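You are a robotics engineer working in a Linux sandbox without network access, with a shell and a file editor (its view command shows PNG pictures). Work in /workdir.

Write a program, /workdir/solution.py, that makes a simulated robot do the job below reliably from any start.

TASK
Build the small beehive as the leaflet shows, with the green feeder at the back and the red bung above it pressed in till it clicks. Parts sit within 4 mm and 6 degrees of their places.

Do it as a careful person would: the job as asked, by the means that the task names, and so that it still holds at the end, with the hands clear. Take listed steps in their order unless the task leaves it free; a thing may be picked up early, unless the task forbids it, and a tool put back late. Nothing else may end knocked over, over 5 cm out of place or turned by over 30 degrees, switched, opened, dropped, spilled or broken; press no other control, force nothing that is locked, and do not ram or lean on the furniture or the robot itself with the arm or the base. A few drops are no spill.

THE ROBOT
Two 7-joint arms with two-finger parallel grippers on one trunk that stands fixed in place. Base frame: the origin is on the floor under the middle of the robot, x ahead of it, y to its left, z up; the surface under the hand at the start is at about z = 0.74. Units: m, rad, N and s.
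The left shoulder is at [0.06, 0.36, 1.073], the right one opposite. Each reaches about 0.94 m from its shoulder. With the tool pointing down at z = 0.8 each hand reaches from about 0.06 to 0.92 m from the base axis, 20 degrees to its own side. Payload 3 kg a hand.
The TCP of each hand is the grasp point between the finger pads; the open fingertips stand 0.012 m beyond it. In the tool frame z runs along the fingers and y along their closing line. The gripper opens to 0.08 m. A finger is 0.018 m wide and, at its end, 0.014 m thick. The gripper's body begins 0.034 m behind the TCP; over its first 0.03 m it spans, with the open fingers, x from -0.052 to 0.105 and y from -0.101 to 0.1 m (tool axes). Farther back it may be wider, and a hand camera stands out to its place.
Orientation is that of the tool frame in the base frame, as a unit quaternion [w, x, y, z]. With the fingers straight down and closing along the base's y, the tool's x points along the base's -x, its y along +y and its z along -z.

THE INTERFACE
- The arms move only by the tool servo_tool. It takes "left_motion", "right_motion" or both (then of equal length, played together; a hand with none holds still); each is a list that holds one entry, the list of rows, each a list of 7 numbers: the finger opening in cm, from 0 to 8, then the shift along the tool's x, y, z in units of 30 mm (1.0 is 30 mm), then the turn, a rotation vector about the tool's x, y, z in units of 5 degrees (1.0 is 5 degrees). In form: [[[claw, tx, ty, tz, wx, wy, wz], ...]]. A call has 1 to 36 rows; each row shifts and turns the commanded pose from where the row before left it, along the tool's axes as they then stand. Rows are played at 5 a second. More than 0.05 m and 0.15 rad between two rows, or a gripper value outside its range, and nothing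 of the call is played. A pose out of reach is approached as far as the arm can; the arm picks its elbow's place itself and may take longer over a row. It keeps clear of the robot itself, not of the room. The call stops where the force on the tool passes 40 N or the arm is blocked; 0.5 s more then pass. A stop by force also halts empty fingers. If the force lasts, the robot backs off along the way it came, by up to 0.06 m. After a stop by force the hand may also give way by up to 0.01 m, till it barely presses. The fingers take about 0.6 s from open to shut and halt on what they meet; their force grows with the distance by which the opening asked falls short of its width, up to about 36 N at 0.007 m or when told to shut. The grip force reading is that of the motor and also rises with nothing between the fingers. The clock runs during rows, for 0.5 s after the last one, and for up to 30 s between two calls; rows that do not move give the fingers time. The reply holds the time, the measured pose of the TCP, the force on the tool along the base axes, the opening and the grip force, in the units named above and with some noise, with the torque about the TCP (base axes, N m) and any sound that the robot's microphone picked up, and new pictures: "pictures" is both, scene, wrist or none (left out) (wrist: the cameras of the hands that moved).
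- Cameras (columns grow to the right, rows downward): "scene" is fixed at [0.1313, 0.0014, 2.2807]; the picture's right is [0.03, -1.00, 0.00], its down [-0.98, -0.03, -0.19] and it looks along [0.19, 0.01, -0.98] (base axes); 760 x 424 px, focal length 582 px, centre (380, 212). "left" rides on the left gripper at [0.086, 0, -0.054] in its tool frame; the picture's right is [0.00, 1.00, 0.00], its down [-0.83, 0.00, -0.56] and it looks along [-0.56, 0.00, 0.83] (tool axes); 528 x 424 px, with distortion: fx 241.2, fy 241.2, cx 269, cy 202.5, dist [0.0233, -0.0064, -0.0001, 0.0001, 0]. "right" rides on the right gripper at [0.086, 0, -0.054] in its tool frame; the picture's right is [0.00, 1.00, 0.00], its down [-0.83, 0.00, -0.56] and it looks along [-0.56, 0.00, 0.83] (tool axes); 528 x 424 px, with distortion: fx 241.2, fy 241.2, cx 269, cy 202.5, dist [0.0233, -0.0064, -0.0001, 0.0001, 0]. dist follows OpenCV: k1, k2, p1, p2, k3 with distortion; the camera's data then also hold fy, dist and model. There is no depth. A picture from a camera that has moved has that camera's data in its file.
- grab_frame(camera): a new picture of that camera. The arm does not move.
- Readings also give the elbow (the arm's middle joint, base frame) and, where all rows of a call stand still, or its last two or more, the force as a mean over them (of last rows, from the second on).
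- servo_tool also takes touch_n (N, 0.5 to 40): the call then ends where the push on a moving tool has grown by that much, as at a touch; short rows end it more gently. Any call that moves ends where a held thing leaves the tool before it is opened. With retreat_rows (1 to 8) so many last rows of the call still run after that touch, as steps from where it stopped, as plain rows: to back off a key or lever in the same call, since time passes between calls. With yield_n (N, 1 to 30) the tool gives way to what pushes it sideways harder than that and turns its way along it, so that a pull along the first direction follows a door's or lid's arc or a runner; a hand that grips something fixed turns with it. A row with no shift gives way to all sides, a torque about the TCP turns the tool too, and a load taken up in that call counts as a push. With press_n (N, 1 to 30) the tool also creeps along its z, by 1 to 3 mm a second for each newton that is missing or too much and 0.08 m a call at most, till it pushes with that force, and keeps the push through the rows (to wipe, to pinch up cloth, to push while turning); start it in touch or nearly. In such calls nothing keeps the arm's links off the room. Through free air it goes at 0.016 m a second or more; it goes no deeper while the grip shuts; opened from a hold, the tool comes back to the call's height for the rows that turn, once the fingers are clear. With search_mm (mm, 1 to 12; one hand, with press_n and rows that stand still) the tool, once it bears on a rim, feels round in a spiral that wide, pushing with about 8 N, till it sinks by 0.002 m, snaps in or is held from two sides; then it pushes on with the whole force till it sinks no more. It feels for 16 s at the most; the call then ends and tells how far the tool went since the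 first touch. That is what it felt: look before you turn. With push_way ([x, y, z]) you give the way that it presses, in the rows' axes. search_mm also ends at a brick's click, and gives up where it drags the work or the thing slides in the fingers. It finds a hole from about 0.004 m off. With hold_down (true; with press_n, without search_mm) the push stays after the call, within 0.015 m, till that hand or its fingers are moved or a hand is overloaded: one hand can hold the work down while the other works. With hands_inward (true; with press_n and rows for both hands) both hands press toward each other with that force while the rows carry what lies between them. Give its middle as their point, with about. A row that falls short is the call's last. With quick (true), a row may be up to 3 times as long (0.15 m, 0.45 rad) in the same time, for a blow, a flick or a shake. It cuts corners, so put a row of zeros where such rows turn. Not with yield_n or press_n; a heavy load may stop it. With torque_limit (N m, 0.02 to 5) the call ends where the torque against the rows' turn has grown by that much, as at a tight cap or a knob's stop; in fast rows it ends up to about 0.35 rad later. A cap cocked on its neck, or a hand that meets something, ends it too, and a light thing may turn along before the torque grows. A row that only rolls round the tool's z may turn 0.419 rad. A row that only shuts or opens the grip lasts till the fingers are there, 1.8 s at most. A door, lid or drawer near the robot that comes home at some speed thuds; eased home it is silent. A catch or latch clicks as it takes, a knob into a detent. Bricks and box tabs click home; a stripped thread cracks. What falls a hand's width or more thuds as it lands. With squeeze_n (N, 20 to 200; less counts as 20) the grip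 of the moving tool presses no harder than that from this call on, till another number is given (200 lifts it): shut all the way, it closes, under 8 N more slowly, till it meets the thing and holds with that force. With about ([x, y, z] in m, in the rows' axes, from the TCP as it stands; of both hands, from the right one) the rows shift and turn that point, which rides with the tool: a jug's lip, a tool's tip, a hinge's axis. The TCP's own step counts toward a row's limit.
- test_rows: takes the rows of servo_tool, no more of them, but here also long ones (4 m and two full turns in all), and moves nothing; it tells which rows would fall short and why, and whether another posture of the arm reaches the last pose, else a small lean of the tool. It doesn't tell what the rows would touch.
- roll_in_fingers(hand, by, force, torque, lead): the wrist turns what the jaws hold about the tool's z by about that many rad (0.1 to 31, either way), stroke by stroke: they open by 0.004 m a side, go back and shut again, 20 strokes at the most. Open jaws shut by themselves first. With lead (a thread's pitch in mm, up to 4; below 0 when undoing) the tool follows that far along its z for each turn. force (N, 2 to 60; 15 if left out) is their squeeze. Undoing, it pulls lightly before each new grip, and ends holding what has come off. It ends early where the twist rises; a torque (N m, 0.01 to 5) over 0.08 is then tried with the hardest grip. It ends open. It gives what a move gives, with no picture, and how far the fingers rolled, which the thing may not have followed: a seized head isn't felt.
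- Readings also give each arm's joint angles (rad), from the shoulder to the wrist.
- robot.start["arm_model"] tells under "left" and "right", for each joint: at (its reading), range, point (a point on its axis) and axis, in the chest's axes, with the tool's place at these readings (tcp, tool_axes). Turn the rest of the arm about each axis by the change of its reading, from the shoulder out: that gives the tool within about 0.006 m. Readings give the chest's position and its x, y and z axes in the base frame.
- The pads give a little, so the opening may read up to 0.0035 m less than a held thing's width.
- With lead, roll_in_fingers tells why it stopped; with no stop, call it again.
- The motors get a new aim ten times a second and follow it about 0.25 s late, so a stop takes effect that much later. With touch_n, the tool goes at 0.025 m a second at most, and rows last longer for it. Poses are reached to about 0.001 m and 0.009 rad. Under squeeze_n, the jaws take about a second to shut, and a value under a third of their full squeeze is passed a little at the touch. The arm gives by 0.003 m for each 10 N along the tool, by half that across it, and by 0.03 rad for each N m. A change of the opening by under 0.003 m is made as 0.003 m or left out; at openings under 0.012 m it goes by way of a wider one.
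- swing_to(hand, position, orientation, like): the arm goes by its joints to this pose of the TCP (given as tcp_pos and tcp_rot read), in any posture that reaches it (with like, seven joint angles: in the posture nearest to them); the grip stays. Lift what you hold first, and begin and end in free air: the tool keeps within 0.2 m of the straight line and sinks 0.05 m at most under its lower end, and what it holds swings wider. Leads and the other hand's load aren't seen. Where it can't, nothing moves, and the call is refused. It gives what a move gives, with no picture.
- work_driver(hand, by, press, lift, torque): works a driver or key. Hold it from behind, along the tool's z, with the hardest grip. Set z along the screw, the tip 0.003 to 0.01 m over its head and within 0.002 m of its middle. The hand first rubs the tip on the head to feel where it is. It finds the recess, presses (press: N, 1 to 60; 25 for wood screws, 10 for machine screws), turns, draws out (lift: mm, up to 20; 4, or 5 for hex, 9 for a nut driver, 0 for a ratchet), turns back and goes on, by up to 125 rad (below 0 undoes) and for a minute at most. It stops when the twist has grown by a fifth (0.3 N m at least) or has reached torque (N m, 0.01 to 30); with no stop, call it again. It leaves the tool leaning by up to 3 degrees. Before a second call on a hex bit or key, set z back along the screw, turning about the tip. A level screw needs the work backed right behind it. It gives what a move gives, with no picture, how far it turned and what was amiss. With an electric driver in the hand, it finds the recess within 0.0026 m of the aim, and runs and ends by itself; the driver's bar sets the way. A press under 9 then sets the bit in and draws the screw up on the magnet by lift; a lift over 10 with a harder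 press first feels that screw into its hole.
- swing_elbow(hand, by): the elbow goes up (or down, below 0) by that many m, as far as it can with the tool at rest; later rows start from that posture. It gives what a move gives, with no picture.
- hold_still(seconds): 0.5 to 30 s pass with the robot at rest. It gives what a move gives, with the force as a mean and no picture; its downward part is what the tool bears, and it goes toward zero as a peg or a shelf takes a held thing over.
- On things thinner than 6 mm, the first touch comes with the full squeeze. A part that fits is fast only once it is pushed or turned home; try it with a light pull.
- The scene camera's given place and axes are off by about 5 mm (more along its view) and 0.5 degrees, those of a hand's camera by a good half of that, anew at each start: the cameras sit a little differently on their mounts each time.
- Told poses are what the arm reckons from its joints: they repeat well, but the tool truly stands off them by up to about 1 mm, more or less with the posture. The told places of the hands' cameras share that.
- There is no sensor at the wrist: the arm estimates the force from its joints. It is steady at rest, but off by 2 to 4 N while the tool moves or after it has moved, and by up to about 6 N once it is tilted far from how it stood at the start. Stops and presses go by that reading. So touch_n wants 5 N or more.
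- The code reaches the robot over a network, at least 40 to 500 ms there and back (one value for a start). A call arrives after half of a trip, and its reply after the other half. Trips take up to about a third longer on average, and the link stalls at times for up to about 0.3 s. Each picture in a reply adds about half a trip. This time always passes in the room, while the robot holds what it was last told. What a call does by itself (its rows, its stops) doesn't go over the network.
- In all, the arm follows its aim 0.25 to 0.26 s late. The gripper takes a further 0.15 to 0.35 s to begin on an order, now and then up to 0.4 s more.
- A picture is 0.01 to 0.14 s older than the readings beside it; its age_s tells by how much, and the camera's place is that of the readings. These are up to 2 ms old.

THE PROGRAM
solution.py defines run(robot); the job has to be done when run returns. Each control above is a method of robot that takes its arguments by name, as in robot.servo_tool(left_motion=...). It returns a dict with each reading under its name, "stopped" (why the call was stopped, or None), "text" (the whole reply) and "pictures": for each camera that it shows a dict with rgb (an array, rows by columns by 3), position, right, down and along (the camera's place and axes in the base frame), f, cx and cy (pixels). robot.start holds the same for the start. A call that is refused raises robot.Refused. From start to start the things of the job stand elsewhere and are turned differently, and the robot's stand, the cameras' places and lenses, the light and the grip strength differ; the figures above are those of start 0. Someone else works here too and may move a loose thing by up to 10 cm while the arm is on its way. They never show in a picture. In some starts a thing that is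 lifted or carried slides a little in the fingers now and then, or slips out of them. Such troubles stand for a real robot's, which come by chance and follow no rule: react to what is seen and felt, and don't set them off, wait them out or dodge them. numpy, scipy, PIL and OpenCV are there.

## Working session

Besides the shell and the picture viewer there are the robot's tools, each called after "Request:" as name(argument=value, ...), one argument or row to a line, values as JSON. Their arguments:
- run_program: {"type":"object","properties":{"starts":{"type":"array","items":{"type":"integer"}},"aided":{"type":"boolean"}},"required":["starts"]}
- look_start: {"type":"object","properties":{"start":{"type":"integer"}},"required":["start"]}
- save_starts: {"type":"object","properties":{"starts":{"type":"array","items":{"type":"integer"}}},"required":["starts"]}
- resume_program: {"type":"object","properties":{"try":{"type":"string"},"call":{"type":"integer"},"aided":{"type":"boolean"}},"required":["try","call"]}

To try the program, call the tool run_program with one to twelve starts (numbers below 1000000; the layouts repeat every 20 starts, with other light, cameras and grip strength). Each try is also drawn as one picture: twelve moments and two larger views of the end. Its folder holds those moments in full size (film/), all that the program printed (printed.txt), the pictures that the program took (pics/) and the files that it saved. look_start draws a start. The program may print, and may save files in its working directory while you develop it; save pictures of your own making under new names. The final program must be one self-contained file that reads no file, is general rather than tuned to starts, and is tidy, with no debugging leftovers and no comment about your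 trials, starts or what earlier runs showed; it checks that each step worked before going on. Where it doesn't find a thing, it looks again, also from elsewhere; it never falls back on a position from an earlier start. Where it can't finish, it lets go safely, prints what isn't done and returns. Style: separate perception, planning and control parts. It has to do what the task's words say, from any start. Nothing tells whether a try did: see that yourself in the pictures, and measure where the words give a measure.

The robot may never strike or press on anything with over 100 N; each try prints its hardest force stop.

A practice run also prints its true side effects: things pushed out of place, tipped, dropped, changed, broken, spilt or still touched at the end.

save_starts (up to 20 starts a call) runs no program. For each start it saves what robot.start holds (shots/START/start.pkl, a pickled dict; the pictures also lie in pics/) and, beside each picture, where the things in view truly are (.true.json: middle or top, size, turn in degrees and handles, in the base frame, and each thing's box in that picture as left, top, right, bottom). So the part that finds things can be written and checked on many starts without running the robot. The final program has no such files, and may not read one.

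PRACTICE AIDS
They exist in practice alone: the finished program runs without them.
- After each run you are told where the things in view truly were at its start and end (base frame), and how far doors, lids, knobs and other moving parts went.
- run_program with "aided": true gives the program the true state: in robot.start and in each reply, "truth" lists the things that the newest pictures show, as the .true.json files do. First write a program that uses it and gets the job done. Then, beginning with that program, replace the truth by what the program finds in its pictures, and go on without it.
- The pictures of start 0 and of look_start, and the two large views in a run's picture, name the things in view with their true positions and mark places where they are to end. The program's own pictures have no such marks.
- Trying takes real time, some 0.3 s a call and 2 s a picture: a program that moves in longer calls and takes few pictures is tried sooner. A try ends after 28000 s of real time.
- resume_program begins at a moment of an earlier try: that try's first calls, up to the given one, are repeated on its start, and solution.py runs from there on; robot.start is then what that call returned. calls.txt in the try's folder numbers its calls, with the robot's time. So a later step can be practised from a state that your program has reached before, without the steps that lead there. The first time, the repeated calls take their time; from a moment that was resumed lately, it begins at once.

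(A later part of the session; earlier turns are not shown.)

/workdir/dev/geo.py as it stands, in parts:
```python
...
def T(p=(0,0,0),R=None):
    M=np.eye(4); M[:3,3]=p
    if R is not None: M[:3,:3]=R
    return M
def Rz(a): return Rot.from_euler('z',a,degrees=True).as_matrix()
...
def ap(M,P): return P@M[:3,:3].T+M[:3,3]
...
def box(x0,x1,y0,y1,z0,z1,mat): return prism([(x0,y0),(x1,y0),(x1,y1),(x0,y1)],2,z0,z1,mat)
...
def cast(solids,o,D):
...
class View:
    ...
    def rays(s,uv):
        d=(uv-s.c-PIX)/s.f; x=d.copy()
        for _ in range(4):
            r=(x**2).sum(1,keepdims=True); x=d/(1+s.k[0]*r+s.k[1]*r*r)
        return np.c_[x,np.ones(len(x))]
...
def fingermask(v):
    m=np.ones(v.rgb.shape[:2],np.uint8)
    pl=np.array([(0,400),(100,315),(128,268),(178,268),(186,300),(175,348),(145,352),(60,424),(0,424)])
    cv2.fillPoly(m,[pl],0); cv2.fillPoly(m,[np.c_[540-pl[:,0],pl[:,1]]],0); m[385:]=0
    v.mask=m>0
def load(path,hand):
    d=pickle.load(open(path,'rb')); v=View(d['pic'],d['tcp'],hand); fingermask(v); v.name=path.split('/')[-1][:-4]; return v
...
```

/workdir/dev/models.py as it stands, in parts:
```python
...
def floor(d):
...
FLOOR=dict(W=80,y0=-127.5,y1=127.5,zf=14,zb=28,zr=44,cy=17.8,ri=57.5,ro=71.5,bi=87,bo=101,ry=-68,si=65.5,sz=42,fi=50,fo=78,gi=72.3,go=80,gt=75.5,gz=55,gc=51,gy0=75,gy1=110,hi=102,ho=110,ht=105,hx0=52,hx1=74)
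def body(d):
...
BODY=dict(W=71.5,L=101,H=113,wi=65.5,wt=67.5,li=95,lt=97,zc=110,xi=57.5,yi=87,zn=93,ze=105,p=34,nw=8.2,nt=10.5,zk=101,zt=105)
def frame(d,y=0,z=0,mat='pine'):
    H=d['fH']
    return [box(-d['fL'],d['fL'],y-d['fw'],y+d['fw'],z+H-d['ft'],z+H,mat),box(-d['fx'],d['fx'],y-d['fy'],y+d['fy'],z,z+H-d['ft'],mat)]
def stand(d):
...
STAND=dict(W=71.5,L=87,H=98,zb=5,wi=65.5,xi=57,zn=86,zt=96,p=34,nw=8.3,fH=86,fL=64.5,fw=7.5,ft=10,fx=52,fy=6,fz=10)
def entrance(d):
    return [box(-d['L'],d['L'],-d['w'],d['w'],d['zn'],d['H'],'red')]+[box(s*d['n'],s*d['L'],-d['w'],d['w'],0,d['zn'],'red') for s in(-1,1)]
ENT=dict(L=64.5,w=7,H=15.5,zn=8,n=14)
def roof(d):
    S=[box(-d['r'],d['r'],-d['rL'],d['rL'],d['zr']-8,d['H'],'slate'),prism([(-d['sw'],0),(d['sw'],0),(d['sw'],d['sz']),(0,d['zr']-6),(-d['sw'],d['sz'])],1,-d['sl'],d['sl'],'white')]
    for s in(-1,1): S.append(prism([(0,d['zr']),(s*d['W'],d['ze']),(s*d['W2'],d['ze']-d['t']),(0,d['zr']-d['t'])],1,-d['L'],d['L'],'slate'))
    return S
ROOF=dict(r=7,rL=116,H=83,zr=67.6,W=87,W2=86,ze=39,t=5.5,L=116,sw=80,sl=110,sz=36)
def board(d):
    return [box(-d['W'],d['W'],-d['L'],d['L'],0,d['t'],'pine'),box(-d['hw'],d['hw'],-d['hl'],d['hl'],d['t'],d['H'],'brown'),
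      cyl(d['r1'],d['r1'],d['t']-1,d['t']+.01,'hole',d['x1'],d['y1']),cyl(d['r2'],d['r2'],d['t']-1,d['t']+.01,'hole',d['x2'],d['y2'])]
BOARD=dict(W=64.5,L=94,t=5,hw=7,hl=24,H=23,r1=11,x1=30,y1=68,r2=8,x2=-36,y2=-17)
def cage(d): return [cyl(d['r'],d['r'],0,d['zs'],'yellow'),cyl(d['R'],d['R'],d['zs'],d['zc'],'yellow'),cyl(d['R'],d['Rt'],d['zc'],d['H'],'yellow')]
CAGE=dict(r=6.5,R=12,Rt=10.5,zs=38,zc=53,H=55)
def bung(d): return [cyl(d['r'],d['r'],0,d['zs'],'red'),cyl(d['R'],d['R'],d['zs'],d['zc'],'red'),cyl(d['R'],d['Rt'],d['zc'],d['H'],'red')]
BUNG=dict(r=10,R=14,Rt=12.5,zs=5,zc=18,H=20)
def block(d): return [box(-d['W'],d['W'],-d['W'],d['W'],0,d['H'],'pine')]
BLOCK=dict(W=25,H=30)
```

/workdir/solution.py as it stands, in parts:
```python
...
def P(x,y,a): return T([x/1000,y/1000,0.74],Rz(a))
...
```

```bash
cd /workdir; cut -c1-220 runs/010_start3/printed.txt | head -40; python3 - <<'E'
import sys; sys.path.insert(0,'dev')
import cv2,numpy as np
ims=[]
for f,(x,y,w,h),s in(('009_start3/f0_side',(120,180,200,150),2.6),('009_start3/f4_side',(250,180,200,150),2.6),('004_start3/stand4',(170,60,200,150),2.6),('010_start3/bung_hover',(170,200,200,150),2.6),('010_start3/bung_in',(170,200,200,150),2.6),('010_start3/bung_done',(170,130,200,150),2.6)):
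    im=cv2.imread(f'runs/{f}.png')[y:y+h,x:x+w]; ims.append(cv2.resize(np.clip(255*(im/255.)**.7,0,255).astype('uint8'),None,fx=s,fy=s,interpolation=cv2.INTER_CUBIC))
cv2.imwrite('v/a.png',np.vstack([np.hstack(ims[:3]),np.hstack(ims[3:])]))
E
```

```text
[-1.342, -1.325, 1.491, 1.684, 1.314, 1.62, -1.471]
[-1.459, -1.396, 1.203, 2.353, 1.183, 1.696, -0.73]
[-1.48, -1.408, 1.587, 2.897, 1.438, 1.703, -0.361]
down [-0.4  -0.1  -0.4   0.12  0.12 -0.33] p [0.3036, -0.4034, 0.7611] F [-1.2, 0.3, 1.4] M [0.07, -0.21, -0.03] w 0.0385 0.1 []
[-1.581, -1.384, 1.89, 2.84, 1.7, 1.59, -0.391]
grip  p [0.3036, -0.4034, 0.7614] F [-1.4, 0.3, 0.5] M [0.1, -0.19, -0.03] w 0.0265 46.8 []
[([0.616, 0.016, 0.926], 124.0, 0)] [0.61547275 0.01410218 0.899     ]
fix [ 0.43  0.2   0.6   0.19 -0.12 -0.28] p [0.6159, 0.0143, 0.9311] F [-0.4, 2.5, 1.3] M [-0.26, 0.14, -0.1] w 0.0265 47.3 []
fix [-0.77  0.3  -0.1  -0.01 -0.02  0.56] p [0.6147, 0.0144, 0.9304] F [0.6, 3.3, 0.7] M [-0.26, 0.15, -0.01] w 0.0265 47.5 []
fix [ 0.23 -0.5  -0.1  -0.07  0.14 -0.14] p [0.6157, 0.0136, 0.9304] F [-1.1, 1.6, -0.5] M [-0.25, -0.06, -0.03] w 0.0265 46.5 []
fix [ 0.33  0.2  -0.2  -0.11 -0.01 -0.11] p [0.6158, 0.0143, 0.9303] F [-2.0, 1.9, 0.8] M [-0.11, -0.14, -0.05] w 0.0265 47.2 []
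fix [ 0.63  0.2   0.5  -0.02  0.05 -0.13] p [0.6161, 0.0143, 0.923] F [-1.7, 1.8, -0.4] M [-0.21, -0.07, 0.06] w 0.0265 47.6 []
fix [-1.17  0.1   0.4  -0.02  0.05 -0.13] p [0.6143, 0.0142, 0.9229] F [0.2, -0.7, -2.0] M [-0.03, 0.1, -0.1] w 0.0265 46.9 []
fix [ 0.63 -0.4  -0.9  -0.02  0.05 -0.13] p [0.6161, 0.0137, 0.9216] F [-0.3, 0.1, 0.6] M [-0.04, 0.11, -0.05] w 0.0265 46.9 []
fix [-0.37  0.6   0.3  -0.08  0.07  0.45] p [0.6151, 0.0147, 0.9198] F [0.5, 1.4, 1.4] M [-0.01, 0.12, -0.05] w 0.0265 47.0 []
fix [ 0.33 -0.5   0.2   0.41 -0.23 -0.12] p [0.6158, 0.0136, 0.9197] F [1.3, 1.6, -0.6] M [-0.12, 0.32, -0.03] w 0.0265 47.1 []
  STOP stopped in row 3 (right hand): the force on the tool changed by as muc
ins [ 0.33 -0.2   7.6  -0.11 -0.01 -0.11] p [0.6158, 0.0139, 0.9161] F [0.5, 2.2, -0.9] M [-0.27, 0.04, 0.02] w 0.0265 47.2 []
[([0.616, 0.014, 0.904], 124.0, 0)]
press  p [0.6159, 0.0139, 0.916] F [0.1, 1.9, 2.3] M [-0.23, -0.06, 0.02] w 0.0265 47.0 []
press  p [0.6159, 0.0139, 0.916] F [-0.7, 1.9, 5.3] M [-0.3, 0.0, 0.04] w 0.0265 46.9 []
press  p [0.6159, 0.0139, 0.916] F [-1.5, 1.3, 9.5] M [-0.3, 0.01, 0.04] w 0.0265 47.0 []
press  p [0.6159, 0.014, 0.916] F [-2.3, 1.0, 11.7] M [-0.27, 0.05, 0.02] w 0.0265 47.6 []
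press  p [0.616, 0.014, 0.9156] F [-3.1, 0.5, 14.8] M [-0.27, 0.08, 0.05] w 0.0265 47.1 []
press  p [0.616, 0.014, 0.9156] F [-3.9, 0.0, 17.4] M [-0.28, 0.09, 0.02] w 0.0265 47.0 []
press  p [0.6163, 0.0141, 0.9155] F [-4.3, -0.2, 19.3] M [-0.29, 0.09, 0.03] w 0.0265 46.6 []
press  p [0.6164, 0.0141, 0.915] F [-5.3, 0.1, 20.4] M [-0.26, 0.02, 0.03] w 0.0265 47.5 []
press  p [0.6167, 0.0149, 0.9141] F [-6.1, -0.3, 22.9] M [-0.05, -0.13, -0.04] w 0.0265 47.0 []
press  p [0.6167, 0.015, 0.9137] F [-4.8, 1.1, 25.4] M [-0.04, -0.09, 0.02] w 0.0265 47.5 []
press  p [0.6168, 0.0148, 0.9111] F [-2.6, 0.1, 22.3] M [0.04, 0.1, 0.05] w 0.0265 47.1 []
press  p [0.6166, 0.0148, 0.91] F [-3.0, -0.9, 24.4] M [0.08, 0.11, -0.03] w 0.0265 47.4 ['heard: snap']
press  p [0.6166, 0.0148, 0.91] F [-3.3, -1.0, 26.7] M [0.08, 0.13, -0.05] w 0.0265 46.8 []
press  p [0.6166, 0.0148, 0.9099] F [-5.0, -1.8, 30.3] M [0.06, 0.05, -0.08] w 0.0265 46.7 []
ce: 46.7
right_joint angles: [-1.731, -1.37, 1.689, 1.306, 1.094, 1.695, -0.927]
right_elbow: [0.1901, -0.0651, 1.1271]
right joints allow a turn about the tool's z of: [2.967, -2.793]
chest position: [-0.0007, 0.0, 1.073]
chest axes: [[1.0, 0.0, 0.0007], [0.0, 1.0, 0.0001], [-0.0007, -0.0001, 1.0]] ['stopped', 'text', 'time', 'chest position', 'chest axes', 'truth', 'pictures']
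[([0.616, 0.015, 0.9], 125.0, 3)]
```

View /workdir/v/a.png

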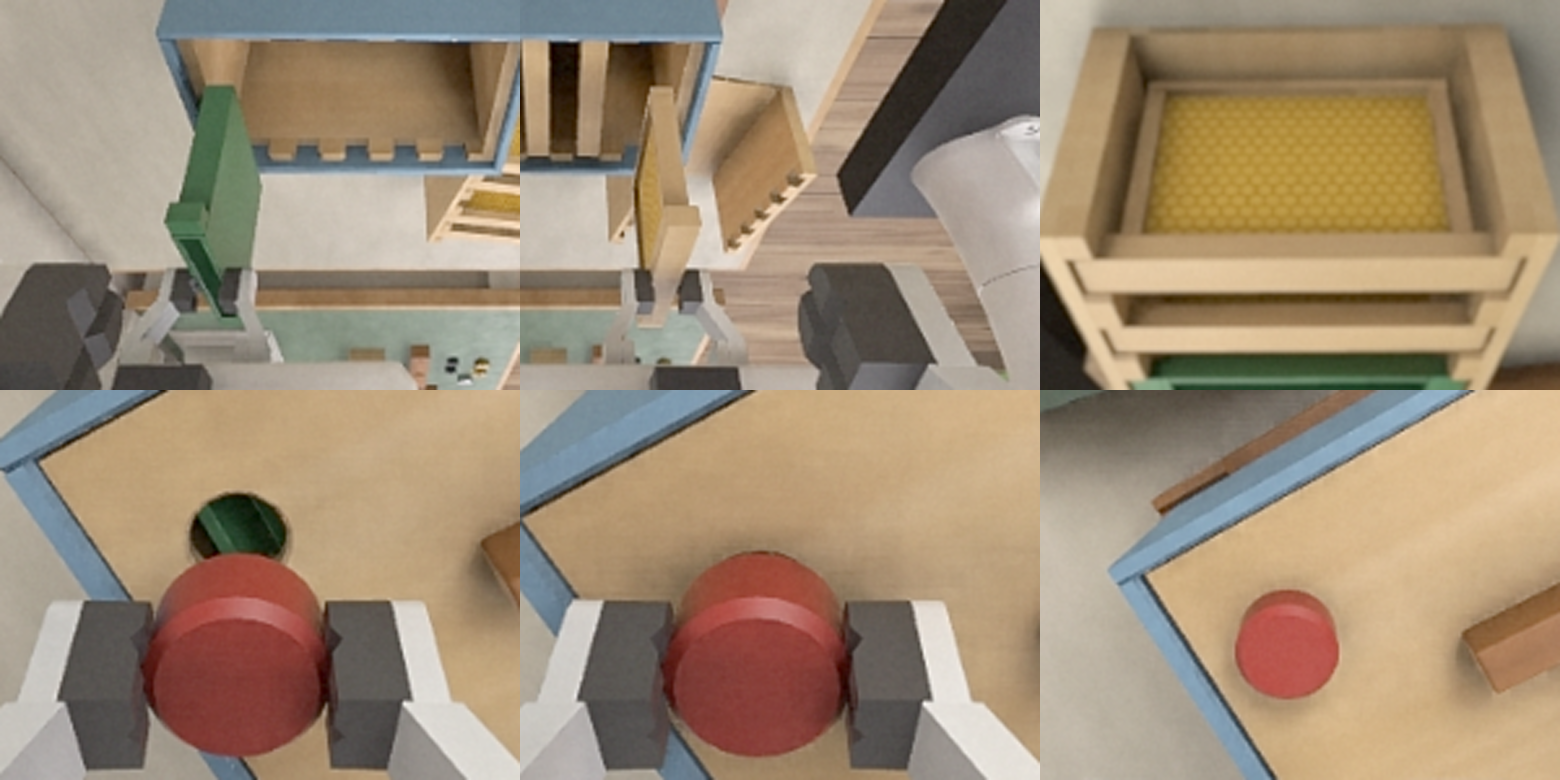

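```bash
cd /workdir; cat > dev/colstat.py <<'E'
import sys,json; sys.path.insert(0,'dev')
from models import *
FLOOR.update(zb=28); 
def mk(name):
    if name=='hive floor': return floor(FLOOR)
    if name=='hive body': return body(BODY)
    if name=='frame stand':
        S=stand(STAND)[:-10]
        for k in range(5):
            y=(k-2)*34
            if k==2: S+=frame(STAND,y,10,'green')
            else: S+=[box(-64.5,64.5,y-7.5,y+7.5,86,96,'pine'),box(-46,46,y-3,y+3,16,86,'comb'),box(46,52.5,y-6,y+6,10,86,'pine'),box(-52.5,-46,y-6,y+6,10,86,'pine'),box(-46,46,y-6,y+6,10,16,'pine')]
        return S
    if name=='entrance block': return entrance(ENT)
    if name=='hive roof': return roof(ROOF)
    if name=='crown board': return board(BOARD)
    if name=='queen cage': return cage(CAGE)
    if name=='cage block': return block(BLOCK)
    if name=='feed bung':
        S=bung(BUNG)
        for s in S: s.mat='crimson'
        return S
out=[]
for i in range(20):
    d=pickle.load(open(f'shots/{i}/start.pkl','rb')); TH={}
    for c in('scene','left','right'):
        for x in json.load(open(f'shots/{i}/pics/000_{c}.true.json'))['things']: TH.setdefault(x['name'],x)
    for h in('left','right'):
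        v=View(d['pictures'][h]); fingermask(v); U,V=np.meshgrid(np.arange(0,528,2),np.arange(0,424,2)); uv=np.c_[U.ravel(),V.ravel()].astype(float)
        D=v.rays(uv)@v.M[:3,:3].T; o=v.M[:3,3]; t=(0.74-o[2])/D[:,2]; P=o+D*t[:,None]; cb=TH['cage block']['centre']
        lab=np.where((t>0)&(P[:,0]>cb[0]-.1)&(P[:,0]<cb[0]+.28)&(P[:,1]>cb[1]-.1)&(P[:,1]<cb[1]+.9),'table','none').astype('U8'); best=np.full(len(D),np.inf); nz=np.ones(len(D))
        for n,x in TH.items():
            S=mk(n)
            if S is None: continue
            M=np.linalg.inv(T([*x['centre'][:2],.74],Rz(x['yaw']))); tt,sid,nr=cast(S,ap(M,o),D@M[:3,:3].T); hit=tt<best
            lab[hit]=np.array([s.mat for s in S])[sid[hit]]; best[hit]=tt[hit]; nz[hit]=nr[hit,2]
        lab=lab.reshape(U.shape); rgb=v.img[::2,::2]; R={}
        for m in np.unique(lab):
            k=cv2.erode(((lab==m)&v.mask[::2,::2]).astype('uint8'),np.ones((4,4)))>0
            if k.sum()>5 and m not in('none','hole'): R[m]=np.c_[rgb[k],nz.reshape(U.shape)[k]]
        out.append(R)
pickle.dump(out,open('dev/col.pkl','wb'))
E
python3 dev/colstat.py; cat > /tmp/c.py <<'E'
import pickle,numpy as np,cv2
out=pickle.load(open('dev/col.pkl','rb'))
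print(np.array([np.median(R['table'][:,:3],0) for R in out]).round().astype(int).tolist())
cols={'table':(128,128,128),'white':(255,255,255),'blue':(255,100,0),'pine':(120,200,230),'brown':(20,70,140),'red':(0,128,255),'crimson':(120,0,255),'green':(0,255,0),'slate':(120,120,0),'yellow':(0,255,255),'comb':(200,255,200)}
im=np.zeros((800,1500,3),'uint8')
for m in cols:
    A=[]
    for R in out:
        if m not in R: continue
        w=np.median(R['table'][:,:3],0); x=R[m][np.random.choice(len(R[m]),min(len(R[m]),120))]; l=np.log((x[:,:3]/w*160+6)/166)
        A.append(np.c_[l[:,0]-l[:,1],l[:,2]-l[:,1],l.mean(1),x[:,3]])
    A=np.vstack(A)
    for a in A:
        cv2.circle(im,(int(300+a[0]*300),int(200-a[1]*300)),1,cols[m],-1); cv2.circle(im,(int(1350+a[2]*220),int(300+(a[0]-a[1])*230)),1,cols[m],-1)
    for nm,k in(('top',A[:,3]>.7),('side',A[:,3]<=.7)):
        if k.sum()>5: print(m,nm,k.sum(),np.percentile(A[k,:3],[3,50,97],axis=0).T.round(2).tolist())
cv2.imwrite('v/a.png',im)
E
python3 /tmp/c.py
```

```text
[[172, 164, 147], [159, 144, 125], [198, 182, 161], [154, 147, 129], [157, 139, 122], [152, 135, 118], [164, 154, 133], [185, 174, 153], [192, 173, 153], [185, 171, 151], [176, 158, 131], [161, 144, 121], [158, 146, 132], [144, 132, 119], [161, 149, 127], [133, 120, 98], [158, 148, 134], [163, 143, 123], [168, 152, 141], [129, 121, 113], [218, 189, 162], [157, 141, 121], [200, 186, 173], [148, 133, 120], [235, 215, 186], [187, 169, 145], [185, 178, 166], [202, 197, 186], [200, 186, 159], [184, 159, 130], [211, 196, 178], [162, 150, 131], [203, 204, 198], [169, 167, 161], [213, 206, 198], [183, 175, 169], [177, 160, 145], [139, 128, 112], [184, 168, 145], [158, 147, 128]]
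table top 4800 [[-0.02, 0.0, 0.04], [-0.04, 0.0, 0.02], [-0.48, -0.0, 0.16]]
white side 2166 [[-0.01, 0.03, 0.06], [-0.03, 0.0, 0.02], [-1.02, -0.49, -0.22]]
blue top 38 [[-0.34, -0.3, -0.09], [0.09, 0.26, 0.29], [-0.51, -0.3, -0.01]]
blue side 4622 [[-0.33, -0.31, -0.25], [0.2, 0.26, 0.29], [-0.8, -0.47, -0.22]]
pine top 3158 [[0.1, 0.14, 0.35], [-0.53, -0.22, -0.17], [-2.35, -0.01, 0.11]]
pine side 1402 [[0.12, 0.2, 0.29], [-0.49, -0.3, -0.19], [-1.78, -0.49, 0.0]]
brown top 3820 [[0.31, 0.37, 0.43], [-0.55, -0.39, -0.23], [-1.3, -0.7, -0.37]]
brown side 980 [[0.3, 0.41, 0.52], [-0.79, -0.48, -0.26], [-1.63, -1.13, -0.59]]
red top 1463 [[0.36, 0.68, 0.74], [-0.41, -0.3, -0.11], [-0.73, -0.49, -0.29]]
red side 75 [[0.59, 0.72, 0.83], [-0.48, -0.39, -0.21], [-1.15, -1.01, -0.37]]
crimson top 337 [[0.6, 0.82, 0.96], [-0.05, 0.02, 0.05], [-0.75, -0.48, -0.23]]
crimson side 121 [[0.09, 0.78, 0.95], [-0.12, -0.03, 0.04], [-1.05, -0.66, -0.33]]
green top 1661 [[-0.94, -0.59, -0.15], [-0.74, -0.41, -0.25], [-2.98, -1.44, -0.53]]
green side 526 [[-0.59, -0.25, 0.17], [-0.73, -0.49, -0.29], [-1.95, -1.58, -0.78]]
slate top 3868 [[-0.23, -0.2, -0.16], [-0.08, -0.04, -0.0], [-1.24, -0.83, -0.51]]
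slate side 307 [[-0.23, -0.2, -0.1], [-0.11, -0.06, -0.02], [-1.49, -1.16, -0.68]]
yellow top 473 [[0.1, 0.15, 0.17], [-1.59, -1.21, -0.51], [-0.46, -0.27, -0.13]]
yellow side 393 [[0.11, 0.17, 0.21], [-1.59, -1.19, -0.31], [-0.89, -0.55, -0.26]]
comb side 2023 [[0.08, 0.28, 0.48], [-1.31, -1.03, -0.38], [-2.33, -1.61, -0.47]]
```

View /workdir/v/a.png

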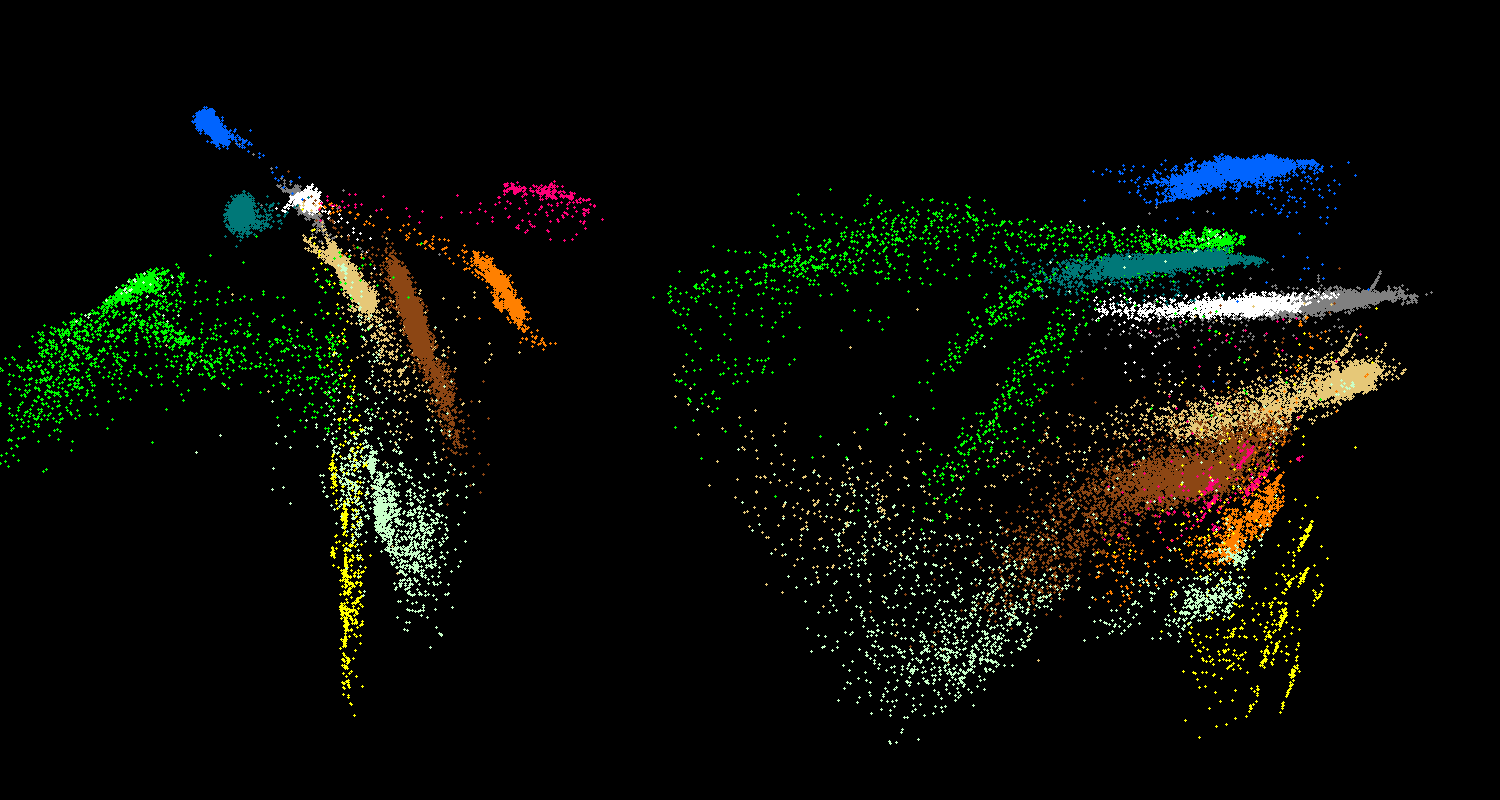

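```bash
cd /workdir; ls; ls dev runs; cat solution.py; cat dev/ctl0.py
```

```text
dev
pics
runs
shots
solution.py
start0
v
dev:
X.pkl
__pycache__
col.pkl
colstat.py
ctl0.py
dims.py
geo.py
lib0.py
models.py
mont.py
ov.py

runs:
002_start3
003_start3
004_start3
005_start3
006_start3
007_start3
008_start3
009_start3
010_start3
import sys; sys.path.insert(0,'/workdir/dev')
from ctl0 import *
def P(x,y,a): return T([x/1000,y/1000,0.74],Rz(a))
def at(M,x,y,z): return ap(M,np.array([x,y,z])/1000)
def run(robot):
    robot.start=robot.hold_still(seconds=0.5)
    L,R=Arm(robot,'left'),Arm(robot,'right'); R.claw=5
    F=P(529.9,45.3,-90.8); H=F@T([0,0.0178,0.044])
    print(R['joint angles'])
    R.move(up(R.pose,0.05)); R.move(tool([0.5,-0.3,1.03],0)); print(R['joint angles'])
    g=tool([0.304,-0.4033,0.74+0.0215],-10,-18)@T([0,0,0])
    g=tool([0.304,-0.4033,0.74+0.0215],-50,-18)
    R.claw=3.8
    R.move(T([0.05,0,0.2])@g,up(g,0.08)); print(R['joint angles']); R.snap('bung_pre'); R.say('down',R.move(g,step=0.02)); print(R['joint angles']); R.grip(0); R.say('grip')
    t=tool(at(H,30,68.2,105+21.5),60,-18)
    R.move(up(g,0.08),T([0.08,0,0.22])@g,up(t,0.1),up(t,0.03)); r=R.snap('bung_hover'); L.snap('bung_side'); print(truth(r,'feed bung'),at(H,30,68.2,115))
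    for z in(0.02,0.02,0.02,0.02,0.012,0.012,0.012,0.009,0.009): R.say('fix',R.move(up(t,z)))
    R.say('ins',R.move(up(t,-0.002),step=0.005,touch_n=8)); r=R.snap('bung_in'); print(truth(r,'feed bung'))
    d=R.pose[:3,:3].T@np.array([0,0,-0.0015])/0.03
    for i in range(14):
        R.play([[0,*map(float,d),0,0,0]]+[[0,0,0,0,0,0,0]]*2); R.say('press')
        if 'click' in R.last['text'] or R['contact_force'][2]>30: break
    print(R.last['text'][-300:],[k for k in R.last if not k.startswith(('left','right'))])
    r=R.snap('bung_pressed'); print(truth(r,'feed bung'))
    for i in range(8):
        if R['contact_force'][2]<4: break
        R.play([[0,*map(float,-d*1.5),0,0,0]]+[[0,0,0,0,0,0,0]]*2); R.say('relax')
    R.grip(4); R.move(up(t,0.08)); r=R.snap('bung_done'); print(truth(r,'queen cage'),truth(r,'feed bung'),truth(r,'crown board'))
    O=P(598.2,-190.9,166.2); R.claw=4
    g=tool(at(O,0,0,82-1),76.2); R.move(up(R.pose,0.05),up(g,0.2),up(g,0.1)); R.snap('roof_pre'); R.say('down',R.move(g,step=0.02)); R.grip(0); R.say('grip')
    t=tool(at(H,0,0,81+113),-0.8); R.move(up(g,0.22),up(t,0.07),up(t,0.035)); R.move(up(t,0.03)); R.say('hover'); r=R.snap('roof_hover'); L.snap('roof_side');print(truth(r,'hive roof'))
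    R.move(up(t,0.003));R.move(up(t,0.003))
    R.say('ins',R.move(up(t,-0.04),step=0.005,touch_n=10)); R.grip(3); R.move(up(t,0.12)); r=R.snap('roof_done'); print(truth(r,'hive roof'),at(H,0,0,113+41)); L.snap('roof_done_side')
import sys; sys.path.insert(0,'/workdir/dev')
from geo import *
DOWN=np.diag([-1.,1,-1])
def Ry(a): return Rot.from_euler('y',a,degrees=True).as_matrix()
CAM=np.array([0.086,0,-0.054]); ALONG=np.array([-0.5614,0,0.8276])
def tool(p,yaw,pitch=0): return T(p,Rz(yaw)@Ry(-pitch)@DOWN)
def look(tgt,dist,yaw=0,pitch=0):
    R=Rz(yaw)@Ry(-pitch)@DOWN
    return T(np.array(tgt)-R@ALONG*dist-R@CAM,R)
def up(M,z): return T([0,0,z])@M
class Arm:
    def __init__(s,robot,h):
        s.r=robot;s.h=h;s.last=robot.start;s.claw=8
    def __getitem__(s,k): return s.last[s.h+'_'+k]
    @property
    def pose(s): return T(s['tcp_pos'],q2R(s['tcp_rot']))
    def rows(s,A,B,step=0.04,astep=0.13):
        rv=Rot.from_matrix(A[:3,:3].T@B[:3,:3]).as_rotvec(); d=B[:3,3]-A[:3,3]
        n=max(1,int(np.ceil(max(np.linalg.norm(d)/step,np.linalg.norm(rv)/astep))));out=[];Rc=A[:3,:3]
        for i in range(n):
            out.append([float(x) for x in(s.claw,*(Rc.T@d/n/0.03),*(np.degrees(rv/n)/5))]); Rc=Rc@Rot.from_rotvec(rv/n).as_matrix()
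        return out
    def play(s,rows,**kw):
        while rows:
            s.last=s.r.servo_tool(**{s.h+'_motion':[rows[:36]]},pictures='none',**kw); rows=rows[36:]
            if s.last['stopped']: print('  STOP',s.last['stopped'][:70]); break
    def move(s,*W,step=0.04,**kw):
        rows=[];A=s.pose
        for B in W: rows+=s.rows(A,B,step);A=B
        s.play(rows,**kw); return s.err(A)
    def err(s,A):
        M=s.pose; return np.r_[(M[:3,3]-A[:3,3])*1000,np.degrees(Rot.from_matrix(M[:3,:3]@A[:3,:3].T).as_rotvec())].round(2)
    def grip(s,w,**kw): s.claw=w; s.play([[w,0,0,0,0,0,0]]*3,**kw)
    def say(s,t,e=''):
        extra=[l for l in s.last['text'].split('\n') if not l.startswith(('left_','right_','chest','time','left joints','right joints','stop'))]
        print(t,e,'p',s['tcp_pos'],'F',s['contact_force'],'M',s['ft_torque'],'w',s['gripper_width'],s['gripper_force'],extra)
    def snap(s,name):
        r=s.r.grab_frame(camera=s.h); pic=r['pictures'][s.h]
        pickle.dump({'pic':pic,'truth':r.get('truth'),'tcp':(s.pose[:3,3],s.pose[:3,:3]),'all':{k:v for k,v in s.last.items() if k not in('pictures','truth')}},open(name+'.pkl','wb'))
        cv2.imwrite(name+'.png',pic['rgb'][...,::-1]); return r
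def truth(r,n):
    return [(t['centre'],t['yaw'],t['tilt']) for t in r['truth'] if t['name']==n]
```

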